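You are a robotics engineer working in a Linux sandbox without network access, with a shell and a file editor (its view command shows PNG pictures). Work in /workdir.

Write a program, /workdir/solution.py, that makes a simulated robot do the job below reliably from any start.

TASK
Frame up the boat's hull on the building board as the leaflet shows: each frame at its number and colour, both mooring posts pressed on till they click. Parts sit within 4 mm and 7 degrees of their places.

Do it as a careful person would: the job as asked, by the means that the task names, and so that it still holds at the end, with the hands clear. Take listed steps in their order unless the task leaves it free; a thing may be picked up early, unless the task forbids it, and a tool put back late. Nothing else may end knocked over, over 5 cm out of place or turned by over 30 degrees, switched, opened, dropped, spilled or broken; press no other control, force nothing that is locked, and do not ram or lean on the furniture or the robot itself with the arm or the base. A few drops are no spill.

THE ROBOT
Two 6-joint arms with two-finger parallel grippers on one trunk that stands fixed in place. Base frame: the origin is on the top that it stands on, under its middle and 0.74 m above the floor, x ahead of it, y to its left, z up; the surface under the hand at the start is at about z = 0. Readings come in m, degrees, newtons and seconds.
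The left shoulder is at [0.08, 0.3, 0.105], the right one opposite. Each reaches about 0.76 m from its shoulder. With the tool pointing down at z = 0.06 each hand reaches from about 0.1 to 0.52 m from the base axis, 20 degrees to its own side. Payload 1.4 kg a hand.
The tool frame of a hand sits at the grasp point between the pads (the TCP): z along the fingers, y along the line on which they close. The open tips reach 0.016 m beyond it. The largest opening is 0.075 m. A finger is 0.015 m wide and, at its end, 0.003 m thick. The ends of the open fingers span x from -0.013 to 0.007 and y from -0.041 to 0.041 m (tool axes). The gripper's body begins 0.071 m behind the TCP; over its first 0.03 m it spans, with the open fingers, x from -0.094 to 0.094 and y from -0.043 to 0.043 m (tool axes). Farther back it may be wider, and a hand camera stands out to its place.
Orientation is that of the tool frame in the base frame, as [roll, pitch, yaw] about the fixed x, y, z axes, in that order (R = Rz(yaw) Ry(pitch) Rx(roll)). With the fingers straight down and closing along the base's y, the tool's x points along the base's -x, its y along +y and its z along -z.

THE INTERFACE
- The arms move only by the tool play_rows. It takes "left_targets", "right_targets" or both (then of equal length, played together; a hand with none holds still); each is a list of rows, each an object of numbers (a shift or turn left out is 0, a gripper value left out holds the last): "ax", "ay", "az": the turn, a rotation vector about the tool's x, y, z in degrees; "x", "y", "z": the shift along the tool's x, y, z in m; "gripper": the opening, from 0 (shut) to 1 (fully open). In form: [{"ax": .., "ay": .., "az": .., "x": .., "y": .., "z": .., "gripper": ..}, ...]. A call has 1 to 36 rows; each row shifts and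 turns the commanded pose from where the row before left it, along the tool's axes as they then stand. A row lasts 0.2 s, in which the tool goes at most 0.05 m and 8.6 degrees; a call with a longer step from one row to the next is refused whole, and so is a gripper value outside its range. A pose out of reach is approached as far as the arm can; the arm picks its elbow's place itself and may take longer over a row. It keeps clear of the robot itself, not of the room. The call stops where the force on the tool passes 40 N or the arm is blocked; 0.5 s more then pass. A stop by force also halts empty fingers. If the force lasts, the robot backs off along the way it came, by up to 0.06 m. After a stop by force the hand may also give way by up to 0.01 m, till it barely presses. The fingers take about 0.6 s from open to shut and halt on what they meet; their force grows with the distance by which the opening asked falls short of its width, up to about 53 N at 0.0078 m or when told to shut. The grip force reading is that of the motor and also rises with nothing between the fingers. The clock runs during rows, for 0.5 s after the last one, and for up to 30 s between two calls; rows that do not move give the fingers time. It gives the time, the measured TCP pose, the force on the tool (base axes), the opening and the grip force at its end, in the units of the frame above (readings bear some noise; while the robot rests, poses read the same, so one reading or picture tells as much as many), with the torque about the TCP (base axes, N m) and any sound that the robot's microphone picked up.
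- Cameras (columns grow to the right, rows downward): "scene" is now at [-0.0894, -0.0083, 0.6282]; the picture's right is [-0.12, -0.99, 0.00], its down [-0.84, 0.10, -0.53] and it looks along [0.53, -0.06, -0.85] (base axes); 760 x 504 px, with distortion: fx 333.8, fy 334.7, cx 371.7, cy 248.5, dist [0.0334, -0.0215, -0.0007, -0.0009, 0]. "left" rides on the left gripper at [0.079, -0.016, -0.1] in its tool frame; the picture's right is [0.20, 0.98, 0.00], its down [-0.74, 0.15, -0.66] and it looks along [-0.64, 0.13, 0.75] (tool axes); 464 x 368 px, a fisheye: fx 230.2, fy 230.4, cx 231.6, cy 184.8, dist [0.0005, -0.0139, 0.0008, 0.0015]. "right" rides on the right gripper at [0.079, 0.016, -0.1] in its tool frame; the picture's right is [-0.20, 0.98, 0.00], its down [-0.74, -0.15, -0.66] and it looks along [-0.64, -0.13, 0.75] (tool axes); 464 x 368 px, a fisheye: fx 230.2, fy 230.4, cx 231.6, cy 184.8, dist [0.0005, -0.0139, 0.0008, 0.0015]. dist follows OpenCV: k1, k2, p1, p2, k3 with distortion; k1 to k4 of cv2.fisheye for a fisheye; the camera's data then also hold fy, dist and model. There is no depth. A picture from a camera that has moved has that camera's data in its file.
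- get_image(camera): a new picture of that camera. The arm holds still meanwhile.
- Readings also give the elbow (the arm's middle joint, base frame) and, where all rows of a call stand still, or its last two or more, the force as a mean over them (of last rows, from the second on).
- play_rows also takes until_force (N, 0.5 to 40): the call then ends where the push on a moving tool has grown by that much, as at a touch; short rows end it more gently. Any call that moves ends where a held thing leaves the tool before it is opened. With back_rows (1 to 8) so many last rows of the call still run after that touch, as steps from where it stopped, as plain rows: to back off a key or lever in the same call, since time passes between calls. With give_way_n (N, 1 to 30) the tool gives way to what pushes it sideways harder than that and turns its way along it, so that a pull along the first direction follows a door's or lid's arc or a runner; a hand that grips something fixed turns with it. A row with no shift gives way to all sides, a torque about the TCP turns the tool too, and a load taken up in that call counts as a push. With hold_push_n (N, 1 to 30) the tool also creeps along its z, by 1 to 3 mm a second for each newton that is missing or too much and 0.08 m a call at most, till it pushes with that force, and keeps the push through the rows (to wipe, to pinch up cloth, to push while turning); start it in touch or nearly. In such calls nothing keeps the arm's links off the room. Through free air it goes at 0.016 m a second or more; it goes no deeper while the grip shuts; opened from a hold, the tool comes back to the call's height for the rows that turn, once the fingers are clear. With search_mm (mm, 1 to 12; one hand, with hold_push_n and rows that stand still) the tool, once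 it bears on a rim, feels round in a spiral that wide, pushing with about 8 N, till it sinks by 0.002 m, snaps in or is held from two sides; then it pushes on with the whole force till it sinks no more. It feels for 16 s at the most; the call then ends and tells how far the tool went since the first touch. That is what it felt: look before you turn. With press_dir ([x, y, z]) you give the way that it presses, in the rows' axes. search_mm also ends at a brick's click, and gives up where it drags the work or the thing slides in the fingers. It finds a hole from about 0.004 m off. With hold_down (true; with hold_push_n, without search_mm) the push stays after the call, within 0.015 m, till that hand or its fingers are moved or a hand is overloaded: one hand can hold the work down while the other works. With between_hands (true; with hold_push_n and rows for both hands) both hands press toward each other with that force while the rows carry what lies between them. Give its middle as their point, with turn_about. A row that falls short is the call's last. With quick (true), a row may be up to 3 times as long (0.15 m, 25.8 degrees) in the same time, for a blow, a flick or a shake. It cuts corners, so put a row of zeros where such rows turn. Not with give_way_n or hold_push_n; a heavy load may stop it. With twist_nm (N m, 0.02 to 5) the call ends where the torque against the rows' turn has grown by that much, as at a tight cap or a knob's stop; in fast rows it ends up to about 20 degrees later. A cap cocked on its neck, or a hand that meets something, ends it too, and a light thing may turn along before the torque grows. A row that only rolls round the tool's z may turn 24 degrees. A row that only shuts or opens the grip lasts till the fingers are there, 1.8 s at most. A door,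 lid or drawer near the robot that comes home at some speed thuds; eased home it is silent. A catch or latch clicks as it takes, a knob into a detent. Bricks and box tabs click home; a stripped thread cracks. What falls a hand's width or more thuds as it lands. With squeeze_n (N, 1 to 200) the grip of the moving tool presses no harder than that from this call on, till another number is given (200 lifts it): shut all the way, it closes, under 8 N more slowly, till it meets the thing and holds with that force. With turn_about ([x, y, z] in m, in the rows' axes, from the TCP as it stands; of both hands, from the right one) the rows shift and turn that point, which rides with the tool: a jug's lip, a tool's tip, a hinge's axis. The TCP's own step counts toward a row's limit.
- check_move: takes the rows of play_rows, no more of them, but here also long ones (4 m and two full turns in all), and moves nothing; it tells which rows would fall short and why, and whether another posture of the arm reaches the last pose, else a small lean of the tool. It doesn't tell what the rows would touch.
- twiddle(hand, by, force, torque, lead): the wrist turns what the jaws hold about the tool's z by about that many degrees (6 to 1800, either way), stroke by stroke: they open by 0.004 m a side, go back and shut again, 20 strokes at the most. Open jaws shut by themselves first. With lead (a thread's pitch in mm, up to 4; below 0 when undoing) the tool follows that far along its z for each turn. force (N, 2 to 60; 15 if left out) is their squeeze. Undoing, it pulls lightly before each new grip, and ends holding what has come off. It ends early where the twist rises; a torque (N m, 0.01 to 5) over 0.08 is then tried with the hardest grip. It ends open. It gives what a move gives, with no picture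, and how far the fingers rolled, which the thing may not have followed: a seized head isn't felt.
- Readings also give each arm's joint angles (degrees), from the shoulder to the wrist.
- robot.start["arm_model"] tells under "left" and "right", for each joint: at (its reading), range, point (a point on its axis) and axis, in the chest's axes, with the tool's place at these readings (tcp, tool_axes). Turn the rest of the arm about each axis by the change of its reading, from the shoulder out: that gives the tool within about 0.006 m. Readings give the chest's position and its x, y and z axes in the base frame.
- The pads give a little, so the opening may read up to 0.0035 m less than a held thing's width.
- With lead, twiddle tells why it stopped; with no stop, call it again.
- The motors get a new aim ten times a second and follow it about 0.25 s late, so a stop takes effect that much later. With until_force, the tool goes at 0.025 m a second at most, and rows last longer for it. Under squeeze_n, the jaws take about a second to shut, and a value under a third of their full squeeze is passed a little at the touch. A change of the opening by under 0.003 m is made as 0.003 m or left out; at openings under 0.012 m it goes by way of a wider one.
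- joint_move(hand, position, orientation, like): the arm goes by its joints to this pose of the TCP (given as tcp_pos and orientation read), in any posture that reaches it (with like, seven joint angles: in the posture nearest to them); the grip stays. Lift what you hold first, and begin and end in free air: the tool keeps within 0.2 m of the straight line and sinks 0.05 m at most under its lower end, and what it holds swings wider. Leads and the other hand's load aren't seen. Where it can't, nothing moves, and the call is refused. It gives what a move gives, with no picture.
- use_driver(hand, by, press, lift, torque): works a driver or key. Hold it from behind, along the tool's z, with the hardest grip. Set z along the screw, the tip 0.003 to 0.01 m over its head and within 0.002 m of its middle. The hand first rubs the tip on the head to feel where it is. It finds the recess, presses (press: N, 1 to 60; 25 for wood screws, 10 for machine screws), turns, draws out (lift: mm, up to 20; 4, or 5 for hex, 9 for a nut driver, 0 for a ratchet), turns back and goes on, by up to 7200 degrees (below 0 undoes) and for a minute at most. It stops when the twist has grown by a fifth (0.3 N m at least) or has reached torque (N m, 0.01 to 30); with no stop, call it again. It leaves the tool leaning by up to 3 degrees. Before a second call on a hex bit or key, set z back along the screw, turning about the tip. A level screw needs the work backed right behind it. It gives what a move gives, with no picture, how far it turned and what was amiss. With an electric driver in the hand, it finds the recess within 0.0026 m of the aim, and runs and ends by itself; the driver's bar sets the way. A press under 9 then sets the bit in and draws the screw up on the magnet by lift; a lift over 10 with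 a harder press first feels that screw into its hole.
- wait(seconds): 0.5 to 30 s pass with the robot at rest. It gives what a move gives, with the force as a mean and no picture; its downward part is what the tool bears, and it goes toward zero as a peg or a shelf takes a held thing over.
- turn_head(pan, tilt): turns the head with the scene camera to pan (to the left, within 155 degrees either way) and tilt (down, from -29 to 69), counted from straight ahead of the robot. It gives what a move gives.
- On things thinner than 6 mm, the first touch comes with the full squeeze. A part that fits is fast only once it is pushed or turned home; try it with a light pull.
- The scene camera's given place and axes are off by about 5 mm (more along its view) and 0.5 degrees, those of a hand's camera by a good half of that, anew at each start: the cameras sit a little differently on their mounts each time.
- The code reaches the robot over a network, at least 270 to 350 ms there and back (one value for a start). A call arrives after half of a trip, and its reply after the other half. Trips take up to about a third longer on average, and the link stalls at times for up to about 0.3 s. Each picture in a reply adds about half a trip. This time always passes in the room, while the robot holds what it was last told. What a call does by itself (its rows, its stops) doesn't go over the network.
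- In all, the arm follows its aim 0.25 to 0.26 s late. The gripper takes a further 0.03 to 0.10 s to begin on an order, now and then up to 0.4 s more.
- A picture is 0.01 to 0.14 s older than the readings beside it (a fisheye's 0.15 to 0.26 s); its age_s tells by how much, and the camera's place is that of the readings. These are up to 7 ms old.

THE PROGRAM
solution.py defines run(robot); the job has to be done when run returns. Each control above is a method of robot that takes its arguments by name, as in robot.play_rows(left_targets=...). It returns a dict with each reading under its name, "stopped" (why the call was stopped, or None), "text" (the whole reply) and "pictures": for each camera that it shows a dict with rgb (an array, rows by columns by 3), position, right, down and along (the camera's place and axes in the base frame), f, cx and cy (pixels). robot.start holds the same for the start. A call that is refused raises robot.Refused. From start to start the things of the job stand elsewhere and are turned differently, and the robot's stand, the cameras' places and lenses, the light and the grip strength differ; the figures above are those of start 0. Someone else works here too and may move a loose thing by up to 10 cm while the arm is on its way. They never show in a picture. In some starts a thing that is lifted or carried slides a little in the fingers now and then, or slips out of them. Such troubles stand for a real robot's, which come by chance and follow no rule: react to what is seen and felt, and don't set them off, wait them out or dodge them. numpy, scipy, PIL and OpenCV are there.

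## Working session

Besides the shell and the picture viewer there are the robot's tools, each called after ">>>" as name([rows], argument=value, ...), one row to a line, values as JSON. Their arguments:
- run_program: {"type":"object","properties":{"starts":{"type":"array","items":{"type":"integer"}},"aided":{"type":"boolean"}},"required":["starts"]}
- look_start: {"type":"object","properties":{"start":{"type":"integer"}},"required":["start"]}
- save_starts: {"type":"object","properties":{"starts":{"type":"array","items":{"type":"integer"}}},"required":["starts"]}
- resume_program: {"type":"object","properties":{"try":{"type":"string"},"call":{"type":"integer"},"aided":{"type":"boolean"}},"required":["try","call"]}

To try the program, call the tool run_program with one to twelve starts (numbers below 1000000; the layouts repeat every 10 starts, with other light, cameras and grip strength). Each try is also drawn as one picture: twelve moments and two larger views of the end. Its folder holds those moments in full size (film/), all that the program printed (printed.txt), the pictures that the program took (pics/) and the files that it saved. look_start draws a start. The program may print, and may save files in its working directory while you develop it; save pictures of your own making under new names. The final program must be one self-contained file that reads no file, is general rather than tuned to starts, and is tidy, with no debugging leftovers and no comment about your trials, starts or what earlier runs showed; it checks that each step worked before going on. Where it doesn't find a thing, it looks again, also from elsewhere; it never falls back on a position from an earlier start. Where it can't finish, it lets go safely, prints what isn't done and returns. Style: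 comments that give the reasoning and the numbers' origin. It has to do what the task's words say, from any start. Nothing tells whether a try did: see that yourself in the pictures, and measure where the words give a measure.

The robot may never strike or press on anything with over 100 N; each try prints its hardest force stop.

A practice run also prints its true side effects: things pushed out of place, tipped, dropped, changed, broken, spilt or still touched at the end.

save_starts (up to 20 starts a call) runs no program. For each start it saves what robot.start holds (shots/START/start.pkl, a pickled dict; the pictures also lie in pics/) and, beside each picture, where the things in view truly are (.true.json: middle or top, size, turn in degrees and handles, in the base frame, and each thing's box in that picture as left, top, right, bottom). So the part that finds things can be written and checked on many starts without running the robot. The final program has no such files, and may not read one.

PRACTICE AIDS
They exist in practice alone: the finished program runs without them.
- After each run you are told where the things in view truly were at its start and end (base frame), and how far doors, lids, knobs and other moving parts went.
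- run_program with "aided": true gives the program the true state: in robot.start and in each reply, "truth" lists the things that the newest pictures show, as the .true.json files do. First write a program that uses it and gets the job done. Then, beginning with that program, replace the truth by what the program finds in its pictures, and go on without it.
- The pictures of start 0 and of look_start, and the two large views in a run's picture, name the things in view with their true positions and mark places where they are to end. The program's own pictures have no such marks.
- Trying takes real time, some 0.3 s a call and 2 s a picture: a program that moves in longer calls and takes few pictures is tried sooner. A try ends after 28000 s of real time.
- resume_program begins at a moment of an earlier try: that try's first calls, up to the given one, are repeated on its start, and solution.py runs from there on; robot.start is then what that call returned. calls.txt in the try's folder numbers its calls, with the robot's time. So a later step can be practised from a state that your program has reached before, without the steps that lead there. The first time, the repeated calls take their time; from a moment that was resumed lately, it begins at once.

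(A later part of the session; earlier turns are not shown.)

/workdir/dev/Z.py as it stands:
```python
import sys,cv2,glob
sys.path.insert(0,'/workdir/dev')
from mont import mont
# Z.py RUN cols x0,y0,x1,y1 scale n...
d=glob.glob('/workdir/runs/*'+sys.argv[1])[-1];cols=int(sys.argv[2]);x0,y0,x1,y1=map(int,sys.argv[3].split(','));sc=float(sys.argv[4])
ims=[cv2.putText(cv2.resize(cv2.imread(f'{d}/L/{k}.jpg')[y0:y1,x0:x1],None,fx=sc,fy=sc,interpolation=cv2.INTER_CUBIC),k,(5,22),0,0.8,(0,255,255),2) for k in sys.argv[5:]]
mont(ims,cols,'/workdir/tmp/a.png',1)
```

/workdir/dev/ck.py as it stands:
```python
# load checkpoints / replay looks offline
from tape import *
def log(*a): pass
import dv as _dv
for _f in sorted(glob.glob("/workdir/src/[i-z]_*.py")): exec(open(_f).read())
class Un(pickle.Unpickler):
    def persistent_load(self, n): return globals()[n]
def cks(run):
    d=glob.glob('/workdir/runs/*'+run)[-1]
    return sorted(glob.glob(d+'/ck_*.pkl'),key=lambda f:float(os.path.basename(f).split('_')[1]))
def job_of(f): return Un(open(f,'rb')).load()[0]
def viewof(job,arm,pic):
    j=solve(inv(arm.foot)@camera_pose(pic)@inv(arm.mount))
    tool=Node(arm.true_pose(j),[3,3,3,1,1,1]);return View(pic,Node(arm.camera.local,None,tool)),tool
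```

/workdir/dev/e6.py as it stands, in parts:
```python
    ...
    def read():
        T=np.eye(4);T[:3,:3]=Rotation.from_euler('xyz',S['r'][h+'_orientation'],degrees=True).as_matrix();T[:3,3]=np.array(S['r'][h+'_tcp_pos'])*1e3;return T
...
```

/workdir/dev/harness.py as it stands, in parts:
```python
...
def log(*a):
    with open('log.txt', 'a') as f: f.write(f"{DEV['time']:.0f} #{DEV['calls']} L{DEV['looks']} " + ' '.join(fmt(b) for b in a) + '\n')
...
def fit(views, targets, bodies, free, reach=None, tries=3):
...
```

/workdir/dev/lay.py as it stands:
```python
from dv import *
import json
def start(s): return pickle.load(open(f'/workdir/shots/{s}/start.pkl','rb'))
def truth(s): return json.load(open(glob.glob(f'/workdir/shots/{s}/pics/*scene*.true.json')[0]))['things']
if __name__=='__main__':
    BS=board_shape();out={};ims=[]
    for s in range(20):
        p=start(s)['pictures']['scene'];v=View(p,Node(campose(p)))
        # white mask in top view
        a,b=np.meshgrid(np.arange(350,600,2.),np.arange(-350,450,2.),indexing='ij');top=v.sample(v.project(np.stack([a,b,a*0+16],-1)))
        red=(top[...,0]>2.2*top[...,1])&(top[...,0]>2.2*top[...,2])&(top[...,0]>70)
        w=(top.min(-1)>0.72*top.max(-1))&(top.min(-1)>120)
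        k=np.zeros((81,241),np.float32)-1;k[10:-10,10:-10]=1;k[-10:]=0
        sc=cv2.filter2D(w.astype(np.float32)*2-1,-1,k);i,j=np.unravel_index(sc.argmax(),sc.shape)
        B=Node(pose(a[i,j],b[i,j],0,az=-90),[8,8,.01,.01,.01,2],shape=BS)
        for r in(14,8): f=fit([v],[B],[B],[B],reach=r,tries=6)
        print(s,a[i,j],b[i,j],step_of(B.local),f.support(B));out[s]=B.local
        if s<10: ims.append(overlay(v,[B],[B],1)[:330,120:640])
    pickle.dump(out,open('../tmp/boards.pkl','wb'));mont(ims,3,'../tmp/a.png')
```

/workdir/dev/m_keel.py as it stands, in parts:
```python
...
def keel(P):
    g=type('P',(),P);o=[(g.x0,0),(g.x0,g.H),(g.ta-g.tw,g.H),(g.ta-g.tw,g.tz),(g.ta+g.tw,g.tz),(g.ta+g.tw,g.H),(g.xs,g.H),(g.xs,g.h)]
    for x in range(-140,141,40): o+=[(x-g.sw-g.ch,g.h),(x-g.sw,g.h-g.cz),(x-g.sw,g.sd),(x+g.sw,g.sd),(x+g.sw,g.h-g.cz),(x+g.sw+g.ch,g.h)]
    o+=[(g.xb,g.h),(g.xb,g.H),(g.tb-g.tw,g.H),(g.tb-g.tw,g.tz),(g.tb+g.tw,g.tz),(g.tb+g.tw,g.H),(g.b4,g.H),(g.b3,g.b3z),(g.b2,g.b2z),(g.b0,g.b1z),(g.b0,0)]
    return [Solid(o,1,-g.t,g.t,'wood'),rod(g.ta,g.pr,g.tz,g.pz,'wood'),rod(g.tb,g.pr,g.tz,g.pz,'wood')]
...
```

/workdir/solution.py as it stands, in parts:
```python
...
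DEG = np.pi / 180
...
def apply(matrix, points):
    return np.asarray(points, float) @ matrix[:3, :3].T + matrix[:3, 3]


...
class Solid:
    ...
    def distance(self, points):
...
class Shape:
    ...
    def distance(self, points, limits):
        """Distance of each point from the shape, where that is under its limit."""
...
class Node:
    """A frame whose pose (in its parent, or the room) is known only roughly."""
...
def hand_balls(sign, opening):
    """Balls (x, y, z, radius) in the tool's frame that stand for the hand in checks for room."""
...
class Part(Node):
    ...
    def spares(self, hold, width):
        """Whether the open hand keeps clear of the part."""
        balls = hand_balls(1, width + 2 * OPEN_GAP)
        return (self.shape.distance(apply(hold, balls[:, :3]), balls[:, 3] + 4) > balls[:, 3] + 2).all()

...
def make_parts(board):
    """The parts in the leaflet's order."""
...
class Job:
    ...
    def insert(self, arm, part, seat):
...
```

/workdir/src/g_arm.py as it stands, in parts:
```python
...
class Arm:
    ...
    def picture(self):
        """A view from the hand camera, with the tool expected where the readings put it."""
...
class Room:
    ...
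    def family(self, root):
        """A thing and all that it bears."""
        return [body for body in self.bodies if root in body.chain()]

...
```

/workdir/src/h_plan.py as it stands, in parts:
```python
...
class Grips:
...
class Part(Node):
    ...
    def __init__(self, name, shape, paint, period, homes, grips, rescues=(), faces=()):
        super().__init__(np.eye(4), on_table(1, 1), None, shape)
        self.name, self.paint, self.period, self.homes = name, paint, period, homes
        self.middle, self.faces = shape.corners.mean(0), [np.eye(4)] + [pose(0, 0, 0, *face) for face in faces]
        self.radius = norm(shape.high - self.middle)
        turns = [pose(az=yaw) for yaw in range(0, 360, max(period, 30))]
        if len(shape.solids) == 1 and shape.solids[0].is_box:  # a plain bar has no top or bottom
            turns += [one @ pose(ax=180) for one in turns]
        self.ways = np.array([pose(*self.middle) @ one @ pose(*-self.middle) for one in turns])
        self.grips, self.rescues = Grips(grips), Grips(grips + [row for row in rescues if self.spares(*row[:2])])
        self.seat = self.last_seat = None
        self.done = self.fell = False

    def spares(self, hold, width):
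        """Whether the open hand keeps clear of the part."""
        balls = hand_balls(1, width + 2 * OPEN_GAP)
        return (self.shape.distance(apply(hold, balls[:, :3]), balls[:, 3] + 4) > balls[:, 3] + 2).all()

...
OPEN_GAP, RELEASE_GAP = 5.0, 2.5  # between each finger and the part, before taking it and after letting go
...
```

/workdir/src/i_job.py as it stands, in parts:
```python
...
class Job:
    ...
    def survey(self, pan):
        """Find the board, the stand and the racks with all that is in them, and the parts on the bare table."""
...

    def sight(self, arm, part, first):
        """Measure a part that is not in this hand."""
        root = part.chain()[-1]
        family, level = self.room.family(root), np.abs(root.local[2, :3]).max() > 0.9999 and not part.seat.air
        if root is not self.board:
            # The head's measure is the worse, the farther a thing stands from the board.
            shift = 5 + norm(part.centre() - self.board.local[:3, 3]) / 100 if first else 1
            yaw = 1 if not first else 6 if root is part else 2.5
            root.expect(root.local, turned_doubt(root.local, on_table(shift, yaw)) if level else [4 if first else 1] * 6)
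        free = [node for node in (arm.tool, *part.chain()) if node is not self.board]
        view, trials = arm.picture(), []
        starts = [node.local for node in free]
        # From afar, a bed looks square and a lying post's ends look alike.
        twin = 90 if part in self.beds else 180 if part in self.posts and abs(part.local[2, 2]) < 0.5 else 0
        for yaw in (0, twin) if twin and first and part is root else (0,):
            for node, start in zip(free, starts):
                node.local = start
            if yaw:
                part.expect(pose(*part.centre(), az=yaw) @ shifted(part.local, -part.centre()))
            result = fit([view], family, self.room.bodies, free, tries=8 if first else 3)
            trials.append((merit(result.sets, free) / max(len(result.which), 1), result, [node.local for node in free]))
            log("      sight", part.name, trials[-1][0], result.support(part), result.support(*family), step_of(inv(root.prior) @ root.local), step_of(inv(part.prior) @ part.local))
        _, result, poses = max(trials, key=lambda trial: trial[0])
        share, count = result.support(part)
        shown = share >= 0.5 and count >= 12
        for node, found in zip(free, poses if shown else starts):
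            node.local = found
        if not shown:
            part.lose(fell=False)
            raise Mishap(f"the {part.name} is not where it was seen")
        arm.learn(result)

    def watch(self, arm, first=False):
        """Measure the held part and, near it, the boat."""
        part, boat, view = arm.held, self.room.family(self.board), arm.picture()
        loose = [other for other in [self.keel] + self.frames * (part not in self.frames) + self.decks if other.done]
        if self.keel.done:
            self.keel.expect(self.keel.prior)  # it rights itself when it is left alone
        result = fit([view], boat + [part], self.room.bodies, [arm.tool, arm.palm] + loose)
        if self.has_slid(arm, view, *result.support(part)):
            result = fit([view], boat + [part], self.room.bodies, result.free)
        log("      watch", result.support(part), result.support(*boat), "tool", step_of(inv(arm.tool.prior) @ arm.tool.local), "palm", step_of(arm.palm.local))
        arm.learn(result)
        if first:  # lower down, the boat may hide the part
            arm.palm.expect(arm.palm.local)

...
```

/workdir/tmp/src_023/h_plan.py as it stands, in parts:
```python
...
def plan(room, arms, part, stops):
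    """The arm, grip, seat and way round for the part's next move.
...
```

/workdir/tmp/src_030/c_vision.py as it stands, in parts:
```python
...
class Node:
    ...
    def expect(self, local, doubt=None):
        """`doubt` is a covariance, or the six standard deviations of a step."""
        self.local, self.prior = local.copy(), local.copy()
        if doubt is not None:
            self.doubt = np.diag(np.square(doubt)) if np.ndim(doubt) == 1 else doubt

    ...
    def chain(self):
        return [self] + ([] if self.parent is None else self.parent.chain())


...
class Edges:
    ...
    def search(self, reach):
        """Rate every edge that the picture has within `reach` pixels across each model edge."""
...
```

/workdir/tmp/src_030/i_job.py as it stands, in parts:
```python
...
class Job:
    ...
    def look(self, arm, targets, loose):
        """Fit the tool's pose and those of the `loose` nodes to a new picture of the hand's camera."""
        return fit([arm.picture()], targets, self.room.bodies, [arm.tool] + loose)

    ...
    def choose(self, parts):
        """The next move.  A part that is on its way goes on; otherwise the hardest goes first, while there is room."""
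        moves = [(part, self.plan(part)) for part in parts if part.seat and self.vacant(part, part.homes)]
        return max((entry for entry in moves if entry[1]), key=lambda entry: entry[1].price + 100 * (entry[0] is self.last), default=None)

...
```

```bash
cd /workdir && python3 - <<'E'
p='src/i_job.py';s=open(p).read()
s=s.replace("""        view, trials = arm.picture(), []
""","""        view, trials = self.look(arm), []
""")
s=s.replace("""        part, boat, view = arm.held, self.room.family(self.board), arm.picture()
""","""        part, boat, view = arm.held, self.room.family(self.board), self.look(arm)
""")
s=s.replace("""        if self.keel.done:
            self.keel.expect(self.keel.prior)  # it rights itself when it is left alone
""","")
s=s.replace("""    def sight(self, arm, part, first):""","""    def look(self, arm):
        if self.keel.done:
            self.keel.expect(self.keel.prior)  # the boat rocks at a touch, and rights itself when it is left alone
        return arm.picture()

    def sight(self, arm, part, first):""")
open(p,'w').write(s)
E
./mk.sh; python3 dev/replay.py 031_start51 560 14 | tail -4; ls runs/999_replay/L; python3 dev/L.py 999_replay 1 274; sed -n 522,534p runs/031_start51/log.txt | cut -c1-170
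```

```text
1048 #573 L274       sight second stringer 0.30 (0.57,49) (0.70,741) [0.00 0.00 0.00 0.00 0.00 0.00] [-0.0 1.2 -0.7 1.5 0.6 -1.0]
1048 #573 L274 RESULT second stringer [-0.0 1.2 -0.7 1.5 0.6 -1.0]
1048 #573 L274 PLAN afterdeck left home 35 [44.8 -1.3 14.4] 1.24

257.jpg
258.jpg
259.jpg
260.jpg
261.jpg
262.jpg
263.jpg
264.jpg
265.jpg
266.jpg
267.jpg
268.jpg
269.jpg
270.jpg
271.jpg
272.jpg
273.jpg
274.jpg
1027 #559 L267       watch (0.91,44) (0.78,634) tool [-0.76 -0.02 0.09 -0.00 0.03 -0.03] palm [-1.5 -0.5 -0.9 -0.1 -0.9 -0.4]
1027 #559 L267   peck [-0.8 -0.1 3.5 0.2 -0.1 -0.4] [-0.8 0.0 3.4]
1031 #561 L268       watch (0.95,41) (0.80,630) tool [0.40 0.21 0.18 -0.12 -0.05 0.06] palm [-1.5 -0.4 -0.3 -0.2 -0.5 -0.5]
1031 #561 L268   peck [-0.5 -0.6 -1.1 -0.3 -0.4 -0.2] [-0.5 -0.6 -1.1]
1033 #562 L268   gate 10 [-2.5 0.4 3.9 -0.4 2.5 -0.3]
1033 #563 L269       watch (0.91,23) (0.81,624) tool [-0.65 0.27 0.03 -0.08 0.07 -0.14] palm [-1.1 -0.4 -0.8 -0.0 -0.3 -0.4]
1037 #565 L271       watch (0.89,18) (0.81,601) tool [-0.62 0.69 0.84 -0.18 -0.02 -0.08] palm [-1.2 -0.4 -0.7 0.1 -0.3 -0.3]
1037 #565 L271   peck [-1.0 -1.6 -0.1 -0.5 -0.8 -0.6] [-1.0 -1.7 -0.0]
1040 #567 L273       watch (0.86,21) (0.82,595) tool [0.02 0.04 0.06 -0.01 0.02 -0.04] palm [-1.1 -0.4 -0.7 0.1 -0.3 -0.3]
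1040 #567 L273   peck [-0.2 -1.7 0.1 -0.5 -0.9 -0.6] [-0.2 -1.8 0.1]
1042 #568 L273   gate 0 [-1.3 3.6 -2.3 0.6 2.4 -0.6]
1044 #569 L273   down [-2.2 3.9 -2.2 0.9 2.5 -0.4]
1048 #573 L274       sight second stringer 0.29 (0.52,52) (0.66,739) [0.00 0.00 0.00 0.00 0.00 0.00] [-0.0 1.2 -1.9 2.3 -0.2 -0.2]
```

View /workdir/tmp/a.png

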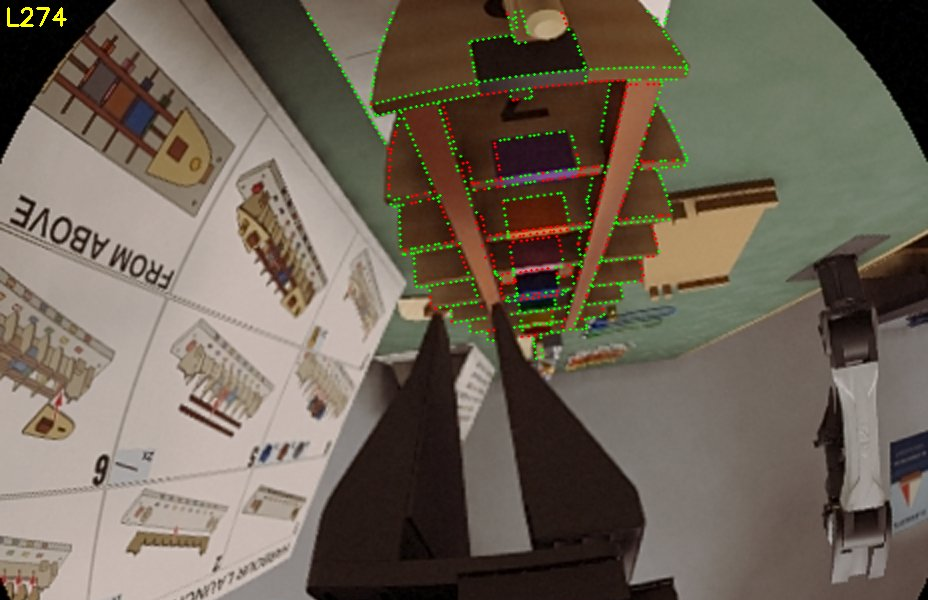

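```bash
cd /workdir && python3 - <<'E'
p='src/i_job.py';s=open(p).read()
s=s.replace("""        free = [node for node in (arm.tool, *part.chain()) if node is not self.board]
""","""        free = [arm.tool, part] + (self.loose(part) if root is self.board else part.chain()[1:])
""")
s=s.replace("""        loose = [other for other in [self.keel] + self.frames * (part not in self.frames) + self.decks if other.done]
        result = fit([view], boat + [part], self.room.bodies, [arm.tool, arm.palm] + loose)
""","""        result = fit([view], boat + [part], self.room.bodies, [arm.tool, arm.palm] + self.loose(part))
""")
s=s.replace("""    def sight(self, arm, part, first):""","""    def loose(self, part):
        \"\"\"The seated parts whose play matters to this one.\"\"\"
        return [other for other in [self.keel] + self.frames * (part not in self.frames) + self.decks if other.done and other is not part]

    def sight(self, arm, part, first):""")
open(p,'w').write(s)
E
./mk.sh; python3 dev/replay.py 031_start51 560 14 | tail -4;  python3 dev/L.py 999_replay 1 274; python3 dev/L.py 031_start52 2 15 16 17 18; grep -n "L1[4-9] " runs/031_start52/log.txt | cut -c1-170
```

```text
1048 #573 L274       sight second stringer 0.34 (0.50,52) (0.74,754) [0.00 0.00 0.00 0.00 0.00 0.00] [-0.0 1.3 -2.2 2.3 0.3 -0.6]
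1048 #573 L274 RESULT second stringer [-0.0 1.3 -2.2 2.3 0.3 -0.6]
1048 #573 L274 PLAN afterdeck left home 35 [44.8 -1.3 14.4] 1.24

20:65 #22 L14 calibrate right (0.99,304) (0.70,198)
21:65 #22 L14     [-0.6 0.2 0.1 3.0 1.5 -1.6 6.0 -2.8 0.3] [-2.9 0.8 -5.0 0.3 0.2 -0.0]
22:65 #23 L14 CHECKPOINT call 23 cpu 16.61
23:65 #23 L14 PLAN keel right home 40 [38.6 0.0 25.1] 3.53
24:70 #25 L15       sight keel 0.41 (0.77,235) (0.87,533) [1.6 2.2 0.0 -0.0 -0.0 -0.3] [1.5 -0.2 0.0 -0.0 -0.0 0.1]
25:73 #26 L15        lag [-0.1 0.7 0.8 1.1 0.6 0.6] [1.5 -1.2 -3.5]
26:73 #27 L16       sight keel 0.38 (0.69,179) (0.84,477) [0.23 -0.50 0.00 0.00 0.00 -0.04] [2.4 -0.1 -0.0 -0.0 -0.0 0.1]
27:73 #27 L16   over [3.2 -4.2 3.7]
28:77 #28 L16        lag [-0.14 0.46 0.30 0.97 0.62 0.43] [-0.10 -0.90 -0.42]
29:77 #29 L17       sight keel 0.39 (0.69,205) (0.83,500) [0.03 -0.09 0.00 0.00 -0.00 -0.06] [1.8 -0.3 -0.0 -0.0 -0.0 0.2]
30:77 #29 L17   over [1.3 -1.0 0.5]
31:81 #31 L17 closed 5.40 off [0.07 0.05 -0.99 0.08 0.14 0.45]
32:86 #34 L19       watch (0.82,165) (0.99,134) tool [-0.7 0.7 -1.8 -0.0 -0.3 0.1] palm [-0.6 0.1 1.8 0.5 1.4 -0.2]
33:90 #35 L19        lag [-0.2 -0.1 0.6 1.0 0.4 0.8] [1.3 -2.0 -2.1]
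```

View /workdir/tmp/a.png

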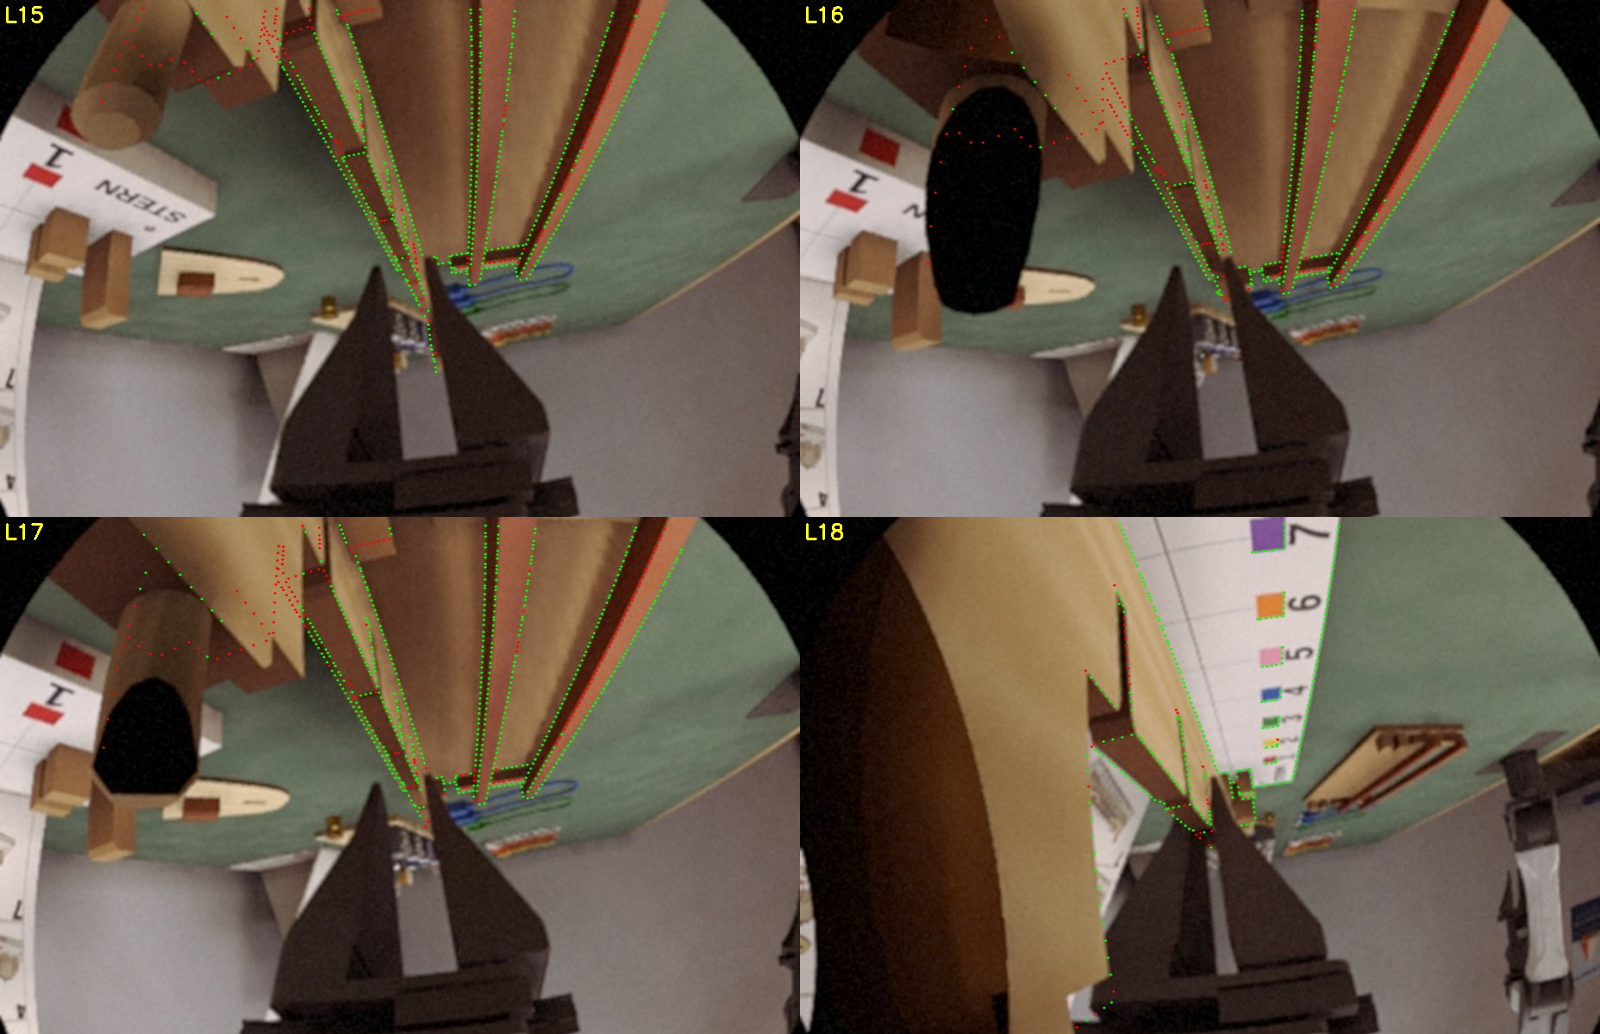

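```bash
cd /workdir && sed -n 140,301p src/h_plan.py
```

```text
    """The parts in the leaflet's order."""
    # The keel passes the blocks well clear of the stern stop, then slides back to it and dips its bow behind the bow stop.
    gates = [Gate(22, (0, 1.2), (12, 0), (-165, 160)), Gate(9, (2.1, 0), (-1, 0), (180,))]
    keel = Part("keel", keel_shape(), "ply", 360, [Seat(board, pose(z=BOARD_TOP), 50, gates, 0.6)],
                pinches([(x, 0, 16, (x / 50) ** 2) for x in range(-120, 121, 40)], (0, 180), 28, 6),
                clamps([(x, 0, 20) for x in (-40, 0, 40)], 2, 40, (2, 6)), [(90, 0, 0), (-90, 0, 0)])
    parts = [keel]
    for k, x in enumerate(STATIONS):
        homes = [Seat(keel, pose(x, 0, 6, az=yaw), 70, [Gate(34, (1.2, 2.5)), Gate(14, (0, 1.1))]) for yaw in (0, 180)]
        sides = [(0, SECTIONS[k][level] - 2, LEVELS[level] - 4) for level in (5, 4, 3)]
        # The tongue between the notches is 38 mm wide; it counts as less, so that the open fingers stand mid-notch.
        tongue = clamps([(0, 0, 56)], 1, 35.5 if k < 7 else 64.5, (0.5, 2.5, 4)) * (k > 0)
        parts.append(Part(f"frame {k + 1}", frame_shape(k), "ply", 180, homes,
                          pinches([(0, y, 38, (y / 10) ** 2) for y in (-14, -7, 0, 7, 14)], (90,), 48, 4),
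                          clamps([(0, 11, 30)], 2, 60, (1, 2.5, 6)) + clamps(sides + [(0, 11, 3)], 0, 4, (7, 12)) + tongue,
                          [(0, 90, 0)]))
    for name, paint, x, side in (("servo bed", "navy", -40, 26), ("motor bed", "copper", 0, 32), ("ballast saddle", "lead", 40, 24)):
        # A bed goes in between the frames on the robot's side of the keel, since the arms barely reach that high over it.
        homes = [Seat(keel, pose(x, 0, 28, az=90 - 90 * sign), 50, [Gate(38, (1.2, 0), (0, -13 * sign)), Gate(12, (0, 1))])
                 for sign in (1, -1)]
        places = [(x, 0, side - depth, (x / 5) ** 2 + price) for x in (-3, 0, 3, 6) for depth, price in ((12, 0), (8.5, 2))]
        parts.append(Part(name, bed_shape(paint), paint, 180, homes, pinches(places, (0,), side - 5, 36),
                          clamps([(0, 0, 16)], 1, 36, (4,)) + clamps([(0, 0, 16)], 0, 33, (4,)),
                          [(90, 0, 0), (0, 90, 0), (180, 0, 0)]))
    # The camera cannot see a held stringer's far end.  So the near end goes in first and is set against
    # the end frame; the far end then drops in by itself.
    gates = [Gate(10, (2, 0.9), (-2.5, 0), (0, 37)), Gate(0, (1, 0), (0.3, 0))]
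    homes = [Seat(keel, pose(0, y, 56, az=yaw) @ pose(100), 25, gates, 3) for y in (NOTCH_Y, -NOTCH_Y) for yaw in (0, 180)]
    for name in ("first stringer", "second stringer"):
        parts.append(Part(name, stringer_shape(), "cedar", 180, homes, pinches([(-20, 0, -1, 0), (20, 0, -1, 2)], (0, 180), 5, 8),
                          clamps([(-100, 0, 5)], 2, 10, (3,)) + clamps([(-100, 0, 5)], 1, 8, (4,)), [(90, 0, 0)]))
    for name, end in (("afterdeck", -1), ("foredeck", 1)):
        places = [(-end * 44.8, 0, 5.5, 0)]
        gates = [Gate(15.5, (2, 0.8), (2.5 * end, 0)), Gate(4.3, (0, 0), (2.5 * end, 0), draw=-11 * end, depth=4)]
        homes = [Seat(keel, pose(end * PEG_X, 0, SHEER), 30, gates, 4 * end)]
        parts.append(Part(name, deck_shape(end), "deck", 360, homes,
                          pinches(places, (0, 180), 11, 26) + pinches(places, (90, 270), 11, 27.6)))
    gates = [Gate(11.5, (1.4, 0.6), (-0.8, 0), draw=5, depth=9.5)]
    homes = [Seat(keel, pose(x, 0, 70, az=90), 25, gates, -7) for x in (-PEG_X, PEG_X)]
    grips = [row for heading in range(-60, 61, 30) for row in pinches([(0, 0, 5, (heading / 30) ** 2)], (heading,), 13, 16)]
    for name in ("first post", "second post"):
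        parts.append(Part(name, post_shape(), "brass", 1, homes, grips, clamps([(0, 0, 7)], 1, 16, (5,)), [(0, 90, 0)]))
    return parts


# ---------------------------------------------------------------- planning

OPEN_GAP, RELEASE_GAP = 5.0, 2.5  # between each finger and the part, before taking it and after letting go
LOOK_HEIGHT = 40.0
STOP_PRICE = 7.0
Move = collections.namedtuple("Move", "price arm way hold width seat")


def outward(tools):
    """The way in which open fingers come off what lies between them: upward if they can, else straight back."""
    closing = tools[..., :3, 1]
    return unit(np.where(np.abs(closing[..., 2:]) < 0.85, UP - closing * closing[..., 2:], -tools[..., :3, 2]))


def cheapest(moves):
    return min((move for move in moves if move and np.isfinite(move.price)), key=lambda move: move.price, default=None)


class Planner:
    """Finds a part's next move by pricing every arm, grip and seat."""

    def __init__(self, room, arms, part, homes, grips):
        self.room, self.arms, self.part, self.homes, self.grips = room, arms, part, homes, grips
        self.ends = {arm: self.strain(arm, homes, grips, RELEASE_GAP) for arm in arms}

    def strain(self, arm, seats, grips, gap, chosen=True):
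        """For each seat and each grip, the price of the hand's lack of room there.

        8 mm of room are plenty; near a joint's limit, a degree counts as a millimetre."""
        tools = np.array([seat.world() @ pose(ay=seat.tilt) for seat in seats])[:, None] @ grips.poses
        passes = np.stack([seat.passes() for seat in seats], 1)[:, :, None]
        stack = np.repeat(tools[None], len(passes), 0)
        stack[..., :3, 3] += passes * (1 - UP) + passes[..., 2:] * outward(tools)
        joints = arm.joints_for(stack)
        ease = np.minimum(leeway(joints).min(0) - 2, 8.0) * chosen
        stretched = ((36 - joints[:-1, ..., 2].min(0)).clip(0) / 5) ** 2  # a nearly straight elbow is hard to steer
        for width, there in itertools.product(set(grips.widths), joints):
            some = (ease > 0) & (grips.widths == width)
            if some.any():
                gaps = self.room.clearance(arm, there[some], width + 2 * gap, without=[self.part], floor=-2, enough=8)
                ease[some] = np.minimum(ease[some], gaps)
        return np.where(ease > 0, (8 - ease) ** 2 / 8 + 3 / (ease + 0.2).clip(0.2) + stretched, np.inf)

    def takes(self, arm, places, grips, chosen=True):
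        """Prices by place, way and grip; a place is a pose and how far the part has to rise from it."""
        seats = [Seat(None, place @ way, rise) for place, rise in places for way in self.part.ways]
        return self.strain(arm, seats, grips, OPEN_GAP, chosen).reshape(len(places), len(self.part.ways), -1) + grips.prices

    def onward(self, arm, stops):
        """The price of bringing the part home from each of the stops."""
        end = self.ends[arm].min(0)
        return (self.takes(arm, [(stop.world(), stop.rise) for stop in stops], self.grips, np.isfinite(end)) + end).min((1, 2))

    def starts(self, grips):
        holders = [arm for arm in self.arms if arm.held is self.part]
        return {arm: self.takes(arm, [(self.part.world(), self.part.seat.rise)], grips)[0] for arm in self.arms if arm not in holders}

    def move(self, arm, grips, start, seats, ends):
        prices = start.min(0) + ends
        seat, grip = np.unravel_index(prices.argmin(), prices.shape)
        return Move(prices.min(), arm, self.part.ways[start[:, grip].argmin()], grips.poses[grip], grips.widths[grip], seats[seat])

    def home(self):
        grips = self.grips
        return cheapest(self.move(arm, grips, start, self.homes, self.ends[arm]) for arm, start in self.starts(grips).items())

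    def to_stop(self, stops, grips, onward=None):
        """The best move to one of the stops; unless given, the price of going home from there counts too."""
        if not stops:
            return None
        if onward is None:
            onward = np.min([self.onward(arm, stops) for arm in self.arms], 0)
        moves = []
        for arm, start in self.starts(grips).items():
            ends = self.strain(arm, stops, grips, RELEASE_GAP, np.isfinite(start.min(0) + onward[:, None]))
            moves.append(self.move(arm, grips, start, stops, ends + onward[:, None] + STOP_PRICE))
        return cheapest(moves)

    def to_other_hand(self):
        """The best way to hold the part up, upright, so that the other hand can take it home."""
        grips, moves = self.part.rescues, []
        stops = [Seat(None, pose(x, y, z, az=yaw) @ pose(*-self.part.middle), 10, air=True)
                 for x, y, z, yaw in itertools.product((260, 330), (-70, 0, 70), (170, 230), range(0, 360, 30))]
        for arm, start in self.starts(grips).items():
            (other,) = set(self.arms) - {arm}
            onward = self.onward(other, stops)
            ends = self.strain(arm, stops, grips, RELEASE_GAP, np.isfinite(start.min(0) + onward[:, None]))
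            for _ in range(25):  # the giving hand is in the way, so the best grips are priced again with it
                move = self.move(arm, grips, start, stops, ends + onward[:, None])
                if not np.isfinite(move.price):
                    break
                hand = hand_bodies(Node(move.seat.world() @ move.hold), move.width)
                self.room.bodies += hand
                more = self.onward(other, [move.seat])[0] - onward[stops.index(move.seat)]
                del self.room.bodies[-len(hand):]
                moves.append(move._replace(price=move.price + more + 2 * STOP_PRICE))
                ends[:, (grips.poses == move.hold).all((1, 2))] = np.inf
        return cheapest(moves)


def route(room, arm, goal, opening):
    """Joints from here to the goal, with the shoulder raising the hand over what lies between."""
    load = None
    if arm.held:
        load = apply(inv(arm.tool.world()) @ arm.held.world(), arm.held.shape.points[::12])
    ways = np.linspace(arm.aim, goal, 3 + int(np.abs(goal - arm.aim).max() / 6))
    lifts = np.arange(0, 64, 3.0)
    grid = ways[:, None] - lifts[:, None] * np.eye(6)[1]
    # Nothing that may have been overlooked on the table is higher than 70 mm.
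    gaps = room.clearance(arm, grid.reshape(-1, 6), opening, load, [arm.held], floor=70).reshape(len(ways), -1)
    wanted = np.minimum(gaps.max(1, keepdims=True) - 1, 25)
    needed = lifts[(gaps >= wanted).argmax(1)]
    needed = np.max([np.roll(np.pad(needed, 1, "edge"), shift)[1:-1] for shift in (-1, 0, 1)], 0)
    needed = np.minimum(np.maximum.accumulate(needed), np.maximum.accumulate(needed[::-1])[::-1])
    return [*(ways - needed[:, None] * np.eye(6)[1]), goal]
```

```bash
cd /workdir && python3 dev/Z.py 999_replay 1 300,0,760,400 2 274; cat > tmp/s1.py <<'E'
import sys;sys.path.insert(0,'/workdir')
from solution import *
for p in make_parts(Node(np.eye(4))):
    ok=np.array([p.spares(h,w) for h,w in zip(p.grips.poses,p.grips.widths)])
    cam=np.array([p.shape.distance(apply(h,hand_balls(1,10)[-1:,:3]),np.array([60.]))[0]-23 for h in p.grips.poses])
    print(p.name,len(ok),ok.sum(),'camera gap<8:',(cam<8).sum(), [(round(np.arccos(-h[2,2])/DEG),round(apply(h,[0,0,16])[0]),round(c)) for h,c in zip(p.grips.poses,cam) if c<8][:24])
E
python3 tmp/s1.py; cat src/d_parts.py | sed -n 1,87p | grep -n -A12 "def stringer_shape\|def frame_shape"
```

```text
keel 224 133 camera gap<8: 69 [(40, -125, 2), (45, -126, -7), (50, -126, -9), (55, -127, -9), (60, -128, -9), (30, -76, 8), (35, -75, 7), (40, -85, 2), (45, -86, -7), (50, -86, -9), (55, -87, -9), (60, -88, -9), (20, -36, 6), (25, -36, -3), (30, -36, -8), (35, -35, -9), (40, -35, -9), (45, -34, -9), (50, -34, -9), (55, -33, -9), (60, -32, -9), (40, -45, 2), (45, -46, -7), (50, -46, -9)]
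frame 1 80 80 camera gap<8: 0 []
frame 2 80 80 camera gap<8: 0 []
frame 3 80 80 camera gap<8: 0 []
frame 4 80 80 camera gap<8: 0 []
frame 5 80 80 camera gap<8: 0 []
frame 6 80 80 camera gap<8: 0 []
frame 7 80 80 camera gap<8: 0 []
frame 8 80 80 camera gap<8: 0 []
servo bed 128 128 camera gap<8: 0 []
motor bed 128 128 camera gap<8: 0 []
ballast saddle 128 128 camera gap<8: 0 []
first stringer 64 56 camera gap<8: 8 [(45, -18, 2), (50, -18, -8), (55, -18, -10), (60, -18, -8), (45, 22, 2), (50, 22, -8), (55, 22, -10), (60, 22, -8)]
second stringer 64 56 camera gap<8: 8 [(45, -18, 2), (50, -18, -8), (55, -18, -10), (60, -18, -8), (45, 22, 2), (50, 22, -8), (55, 22, -10), (60, 22, -8)]
afterdeck 64 20 camera gap<8: 0 []
foredeck 64 20 camera gap<8: 0 []
first post 80 80 camera gap<8: 0 []
second post 80 80 camera gap<8: 0 []
45:def frame_shape(index):
46-    """A frame lies across the boat, so its outline is in y and z."""
47-    half = [(3.3, 14), (3.3, 0), (SECTIONS[index][0] / 2, 0), *zip(SECTIONS[index], LEVELS)]
48-    if 0 < index < 7:
49-        half += [(NOTCH_Y + 4.9, 60), (NOTCH_Y + 4.9, 50), (NOTCH_Y - 4.9, 50), (NOTCH_Y - 4.9, 60)]
50-    return Shape([Solid(mirrored(half, 0), 0, -2, 2, "ply", "char"), box((-2.1, 2.1), (-11, 11), (47, 60.1), COLOURS[index])])
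51-
52-
53-def rack_shape():
54-    """The origin is under the first slot; the others follow along x."""
55-    rails = [box((k * RACK_PITCH + side * 2.5, k * RACK_PITCH + side * 8.3), (-30, 30), (10, 20.5), "wood")
56-             for k in range(4) for side in (1, -1)]
57-    return Shape([box((-16, 154), (-45, 45), (0, 10), "wood")] + rails)
--
79:def stringer_shape():
80-    """The origin is where it lies in the outermost notch at the end that is held."""
81-    return Shape([box((-237, 37), (-4, 4), (0, 10), "cedar")])
82-
83-
84-def post_shape():
85-    return Shape([rod(0, 7.9, 0, 12.1, "brass"), rod(0, 5, 12.1, 18.7, "brass"), rod(0, 9.05, 18.7, 21.25, "brass")])
86-
87-
```

View /workdir/tmp/a.png

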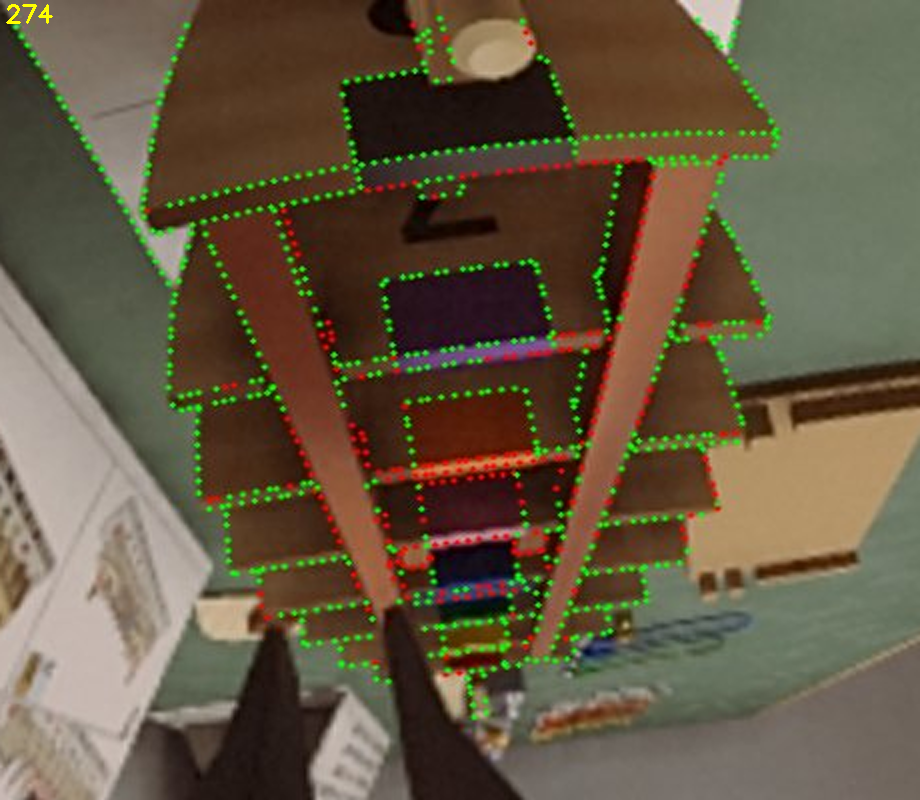

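```bash
cd /workdir && python3 - <<'E'
import glob,re,collections
first=collections.defaultdict(list);later=collections.defaultdict(list);after=collections.defaultdict(list)
for f in glob.glob('runs/0[23][0-9]_*/log.txt'):
    if int(f.split('/')[1][:3])<28: continue
    L=[l for l in open(f) if ' lag ' not in l]
    for i,l in enumerate(L):
        m=re.search(r'sight (.*?) -?[0-9.]+ \(([0-9.]+),(\d+)\)',l)
        if not m: continue
        name=re.sub(r' \d|first |second |fore|after|servo |motor ','',m[1]).replace('ballast saddle','bed');v=float(m[2])
        if 'PLAN' in L[i-1]:
            m2=re.search(r'sight (.*?) -?[0-9.]+ \(([0-9.]+),(\d+)\)',L[i+1]) if i+1<len(L) else None
            if m2:v=max(v,float(m2[2]))
            first[name].append(v)
        elif i+1<len(L) and 'RESULT' in L[i+1]: after[name].append(v)
        elif i+1<len(L) and ' over' in L[i+1]: later[name].append(v)
for n,d in (('first',first),('later',later),('after',after)):
    for k,v in d.items(): print(n,k,len(v),sorted(v)[:7])
E
cat dev/p4.py | head -30
```

```text
first keel 13 [0.77, 0.77, 0.84, 0.86, 0.88, 0.89, 0.92]
first frame 95 [0.85, 0.85, 0.85, 0.86, 0.86, 0.86, 0.87]
first bed 41 [0.08, 0.61, 0.79, 0.82, 0.83, 0.84, 0.85]
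first stringer 22 [0.93, 0.93, 0.93, 0.94, 0.96, 0.96, 0.96]
first deck 27 [0.94, 0.98, 0.99, 0.99, 0.99, 0.99, 1.0]
first post 39 [0.92, 0.94, 0.94, 0.94, 0.94, 0.94, 0.95]
later keel 34 [0.62, 0.64, 0.68, 0.69, 0.69, 0.69, 0.73]
later frame 253 [0.73, 0.73, 0.74, 0.75, 0.75, 0.75, 0.75]
later bed 101 [0.72, 0.74, 0.8, 0.8, 0.82, 0.83, 0.83]
later stringer 63 [0.83, 0.83, 0.84, 0.84, 0.86, 0.86, 0.86]
later deck 70 [0.91, 0.98, 0.98, 0.98, 0.98, 0.98, 0.98]
later post 104 [0.81, 0.83, 0.84, 0.85, 0.86, 0.86, 0.87]
after keel 11 [0.88, 0.94, 0.95, 0.97, 0.98, 0.98, 0.98]
after frame 95 [0.77, 0.78, 0.78, 0.8, 0.81, 0.81, 0.81]
after bed 38 [0.51, 0.52, 0.67, 0.69, 0.71, 0.71, 0.71]
after stringer 22 [0.52, 0.67, 0.69, 0.72, 0.77, 0.78, 0.79]
after deck 25 [0.8, 0.83, 0.84, 0.85, 0.85, 0.87, 0.88]
after post 36 [0.81, 0.84, 0.86, 0.87, 0.88, 0.9, 0.93]
# offline planner run on the ten layouts (survey cached)
from ck import *
from sv import L11
from lay import start
import time
class R: pass
def mkjob(s):
    r=R();r.start=start(s);job=Job(r);f=f'../tmp/sv{s}.pkl'
    p=L11(s)[3]['pic'];job.overview=lambda pan=0:Search(View(p,Node(campose(p))))
    if not os.path.exists(f):
        job.survey()
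        pickle.dump(([b.local for b in [job.board,job.stand]+job.racks],[(q.local,None if q.seat is None else job.slots.index(q.seat) if q in job.frames else -1,None if q.seat is None else (q.seat.local,q.seat.rise)) for q in job.parts],job.room.gaps),open(f,'wb'))
        return mkjob(s)
    B,P,job.room.gaps=pickle.load(open(f,'rb'))
    for b,l in zip([job.board,job.stand]+job.racks,B): b.local=l
    job.room.bodies=[job.board,job.stand]+job.racks
    for q,(l,k,st) in zip(job.parts,P):
        if k is None: continue
        q.rest_in(job.slots[k] if k>=0 else Seat(job.stand if q is job.keel or q in job.stringers else None,*st),on_table(1,1));job.room.bodies.append(q)
    return job
if __name__=='__main__':
  groups=eval(sys.argv[1])
  for s in map(int,sys.argv[2:]):
    job=mkjob(s);t0=time.time();out=[]
    for g,group in enumerate(job.steps):
        while True:
            todo=[p for p in group if not p.done and p.seat]
            if not todo: break
            if g not in groups:
                for p in todo: p.rest_in(job.vacant(p,p.homes)[0],on_table(1,1));p.done=True
```

```bash
cd /workdir && python3 - <<'E'
p='src/i_job.py';s=open(p).read()
s=s.replace("shown = share >= 0.5 and count >= 12","shown = share >= (0.63 if first else 0.42) and count >= 12")
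open(p,'w').write(s)
p='src/h_plan.py';s=open(p).read()
s=s.replace("""        self.grips, self.rescues = Grips(grips), Grips(grips + [row for row in rescues if self.spares(*row[:2])])
""","""        grips = [row for row in grips if self.spares(*row[:2], -3)]  # the last balls are the camera's
        self.grips, self.rescues = Grips(grips), Grips(grips + [row for row in rescues if self.spares(*row[:2], 0)])
""")
s=s.replace('''    def spares(self, hold, width):
        """Whether the open hand keeps clear of the part."""
        balls = hand_balls(1, width + 2 * OPEN_GAP)
''','''    def spares(self, hold, width, first_ball):
        """Whether the open hand keeps clear of the part."""
        balls = hand_balls(1, width + 2 * OPEN_GAP)[first_ball:]
''')
open(p,'w').write(s)
E
sed -n 30,60p dev/p4.py; cd dev; time python3 p4.py "[0,3]" 0 1 2 3 4 5 6 7 8 9 2>&1 | cut -c1-220
```

```text
                for p in todo: p.rest_in(job.vacant(p,p.homes)[0],on_table(1,1));p.done=True
                continue
            m=job.choose(todo)
            if m is None:
                out.append('NONE:'+','.join(p.name for p in todo))
                for p in todo: p.rest_in(job.vacant(p,p.homes)[0],on_table(1,1));p.done=True
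                continue
            part,m=m;job.last=part;arm,seat=m.arm,m.seat
            q=arm.joints_for(seat.world()@m.hold);pit=np.arccos(-(seat.world()@m.hold)[2,2])/DEG
            out.append(f"{part.name.replace('frame ','f')[:5]}:{arm.side[0]}{'' if seat in part.homes else '>'}{m.price:.0f}/p{pit:.0f}e{q[2]:.0f}")
            part.rest_in(seat,on_table(1,1));part.done=seat in part.homes
    print(s,step_of(job.board.local)[:2].round(),f'{time.time()-t0:.0f}s',' '.join(out),flush=True)
Traceback (most recent call last):
  File "/workdir/dev/p4.py", line 32, in <module>
    m=job.choose(todo)
      ^^^^^^^^^^
AttributeError: 'Job' object has no attribute 'choose'. Did you mean: 'loose'?
real	0m2.835s
user	0m2.759s
sys	0m0.052s
```

```bash
cd /workdir/dev && python3 - <<'E'
s=open('p4.py').read()
s=s.replace("m=job.choose(todo)","ms=[(p,job.plan(p)) for p in ([job.last] if job.last in todo else todo)];m=max((x for x in ms if x[1]),key=lambda x:x[1].price,default=None)")
s=s.replace("job.survey()","job.survey(0)")
s=s.replace("e{q[2]:.0f}\")","e{q[2]:.0f}x{apply(m.hold,[0,0,16])[0]:.0f}\")")
open('p4.py','w').write(s)
E
time python3 p4.py "[0,3]" 0 1 2 3 4 5 6 7 8 9 2>&1 | cut -c1-220; sed -i 's/grips = \[row for row in grips if self.spares/grips = [row for row in grips if 1 or self.spares/' ../src/h_plan.py;  python3 p4.py "[0]" 0 1 2 3 4 5 6 7 8 9 2>&1 | cut -c1-220; sed -i 's/if 1 or self.spares/if self.spares/' ../src/h_plan.py
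```

```text
0 [434. -51.] 0s keel:r1/p15e54x-3 first:l1/p20e55x-22 secon:l1/p25e41x-22
1 [492.   2.] 0s keel:l3/p30e50x-76 first:r1/p25e47x-22 secon:l4/p40e38x-22
2 [494.  10.] 0s keel:l4/p15e56x-80 first:r1/p30e49x-22 secon:r5/p40e34x-22
3 [501.   7.] 0s keel:l3/p30e48x-76 first:l1/p25e45x-22 secon:l7/p40e34x-22
4 [490.  -2.] 0s keel:r2/p30e36x-4 first:l1/p25e48x-22 secon:r4/p40e41x-22
5 [498.   4.] 0s keel:l3/p30e48x-76 secon:r1/p25e44x-22 first:r5/p40e34x-22
6 [444. -53.] 0s keel:r1/p15e51x-3 secon:r1/p30e51x-18 first:r1/p25e54x-22
7 [431. -49.] 0s keel:l1/p30e49x4 first:l1/p20e57x-22 secon:r1/p25e60x-22
8 [452. 161.] 0s keel:l1/p15e66x3 first:l1/p25e63x-18 secon:l1/p35e54x-18
9 [487.   4.] 0s keel:r3/p25e47x76 first:r1/p25e49x-22 secon:r4/p40e40x-22
0 [434. -51.] 0s keel:r1/p15e54x-3
1 [492.   2.] 0s keel:l2/p40e48x5
2 [494.  10.] 0s keel:r4/p35e52x75
3 [501.   7.] 0s keel:r2/p40e42x-5
4 [490.  -2.] 0s keel:r1/p35e44x-5
5 [498.   4.] 0s keel:r2/p40e45x-5
6 [444. -53.] 0s keel:r1/p15e51x-3
7 [431. -49.] 0s keel:l1/p30e49x4
8 [452. 161.] 0s keel:l1/p15e66x3
9 [487.   4.] 0s keel:r1/p35e43x-5
real	0m28.727s
user	0m28.428s
sys	0m0.056s
```

```bash
cd /workdir && cat > tmp/s1.py <<'E'
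import sys;sys.path.insert(0,'/workdir')
from solution import *
p=make_parts(Node(np.eye(4)))[0]
cam=np.array([p.shape.distance(apply(h,hand_balls(1,10)[-1:,:3]),np.array([60.]))[0]-23 for h in p.grips.poses]).reshape(7,2,16)
print(list(range(-15,61,5))[5:])
for i,x in enumerate(range(-120,121,40)):
    for j in (0,1): print(x,j*180,cam[i,j,5:].round().astype(int))
E
python3 tmp/s1.py; grep -A8 "def keel_shape" src/d_parts.py; grep -h "PLAN keel" runs/0[23]*/log.txt | cut -d' ' -f4- | sort | uniq -c | sort -k6 | awk '{print $4,$5,$6,$7}' | tr '\n' ';'
```

```text
[10, 15, 20, 25, 30, 35, 40, 45, 50, 55, 60]
-120 0 [37 37 37 37 37 37 37 37 37 37 37]
-120 180 [37 37 37 33 23 12  2 -7 -9 -9 -9]
-80 0 [23 19 17 12  8  7  9 11 12 12 11]
-80 180 [37 37 37 33 23 12  2 -7 -9 -9 -9]
-40 0 [28 16  6 -3 -8 -9 -9 -9 -9 -9 -9]
-40 180 [37 37 37 33 23 12  2 -7 -9 -9 -9]
0 0 [37 37 30 19  8  0 -4 -7 -9 -9 -9]
0 180 [37 37 30 19  8  0 -4 -7 -9 -9 -9]
40 0 [37 37 37 33 23 12  2 -7 -9 -9 -9]
40 180 [28 16  6 -3 -8 -9 -9 -9 -9 -9 -9]
80 0 [37 37 37 33 23 12  2 -7 -9 -9 -9]
80 180 [23 19 17  9  0 -6 -4  0  4  8 12]
120 0 [37 37 37 33 23 12  2 -7 -9 -9 -9]
120 180 [37 33 29 27 26 28 31 36 37 37 37]
def keel_shape():
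    def tab(x):
        return [(x - 9, SHEER), (x - 9, 70), (x + 9, 70), (x + 9, SHEER)]

    outline = [(-190, 0), (-190, SHEER), *tab(-PEG_X), (-152, SHEER), (-152, KEEL_TOP)]
    for x in STATIONS:
        outline += [(x - 3.5, KEEL_TOP), (x - 2.3, 38), (x - 2.3, 20), (x + 2.3, 20), (x + 2.3, 38), (x + 3.5, KEEL_TOP)]
    outline += [(152, KEEL_TOP), (152, SHEER), *tab(PEG_X), (207, SHEER), (203, 48.5), (194.2, 28), (180, 10), (180, 0)]
    return Shape([Solid(outline, 1, -3, 3, "ply", "char")] + [rod(x, 2.75, 70, 81.5, "wood") for x in (-PEG_X, PEG_X)])
right home 15 [-1.5;right home 20.00 [-1.5;right home 30 [38.6;right home 35 [-1.4;left home 35 [1.4;left home 35 [1.4;right home 35.00 [-1.4;left home 35.00 [1.4;right home 40 [38.6;left home 40.00 [1.4;left home 45 [1.6;left home 5 [1.5;left air 90 [-38.6;
```

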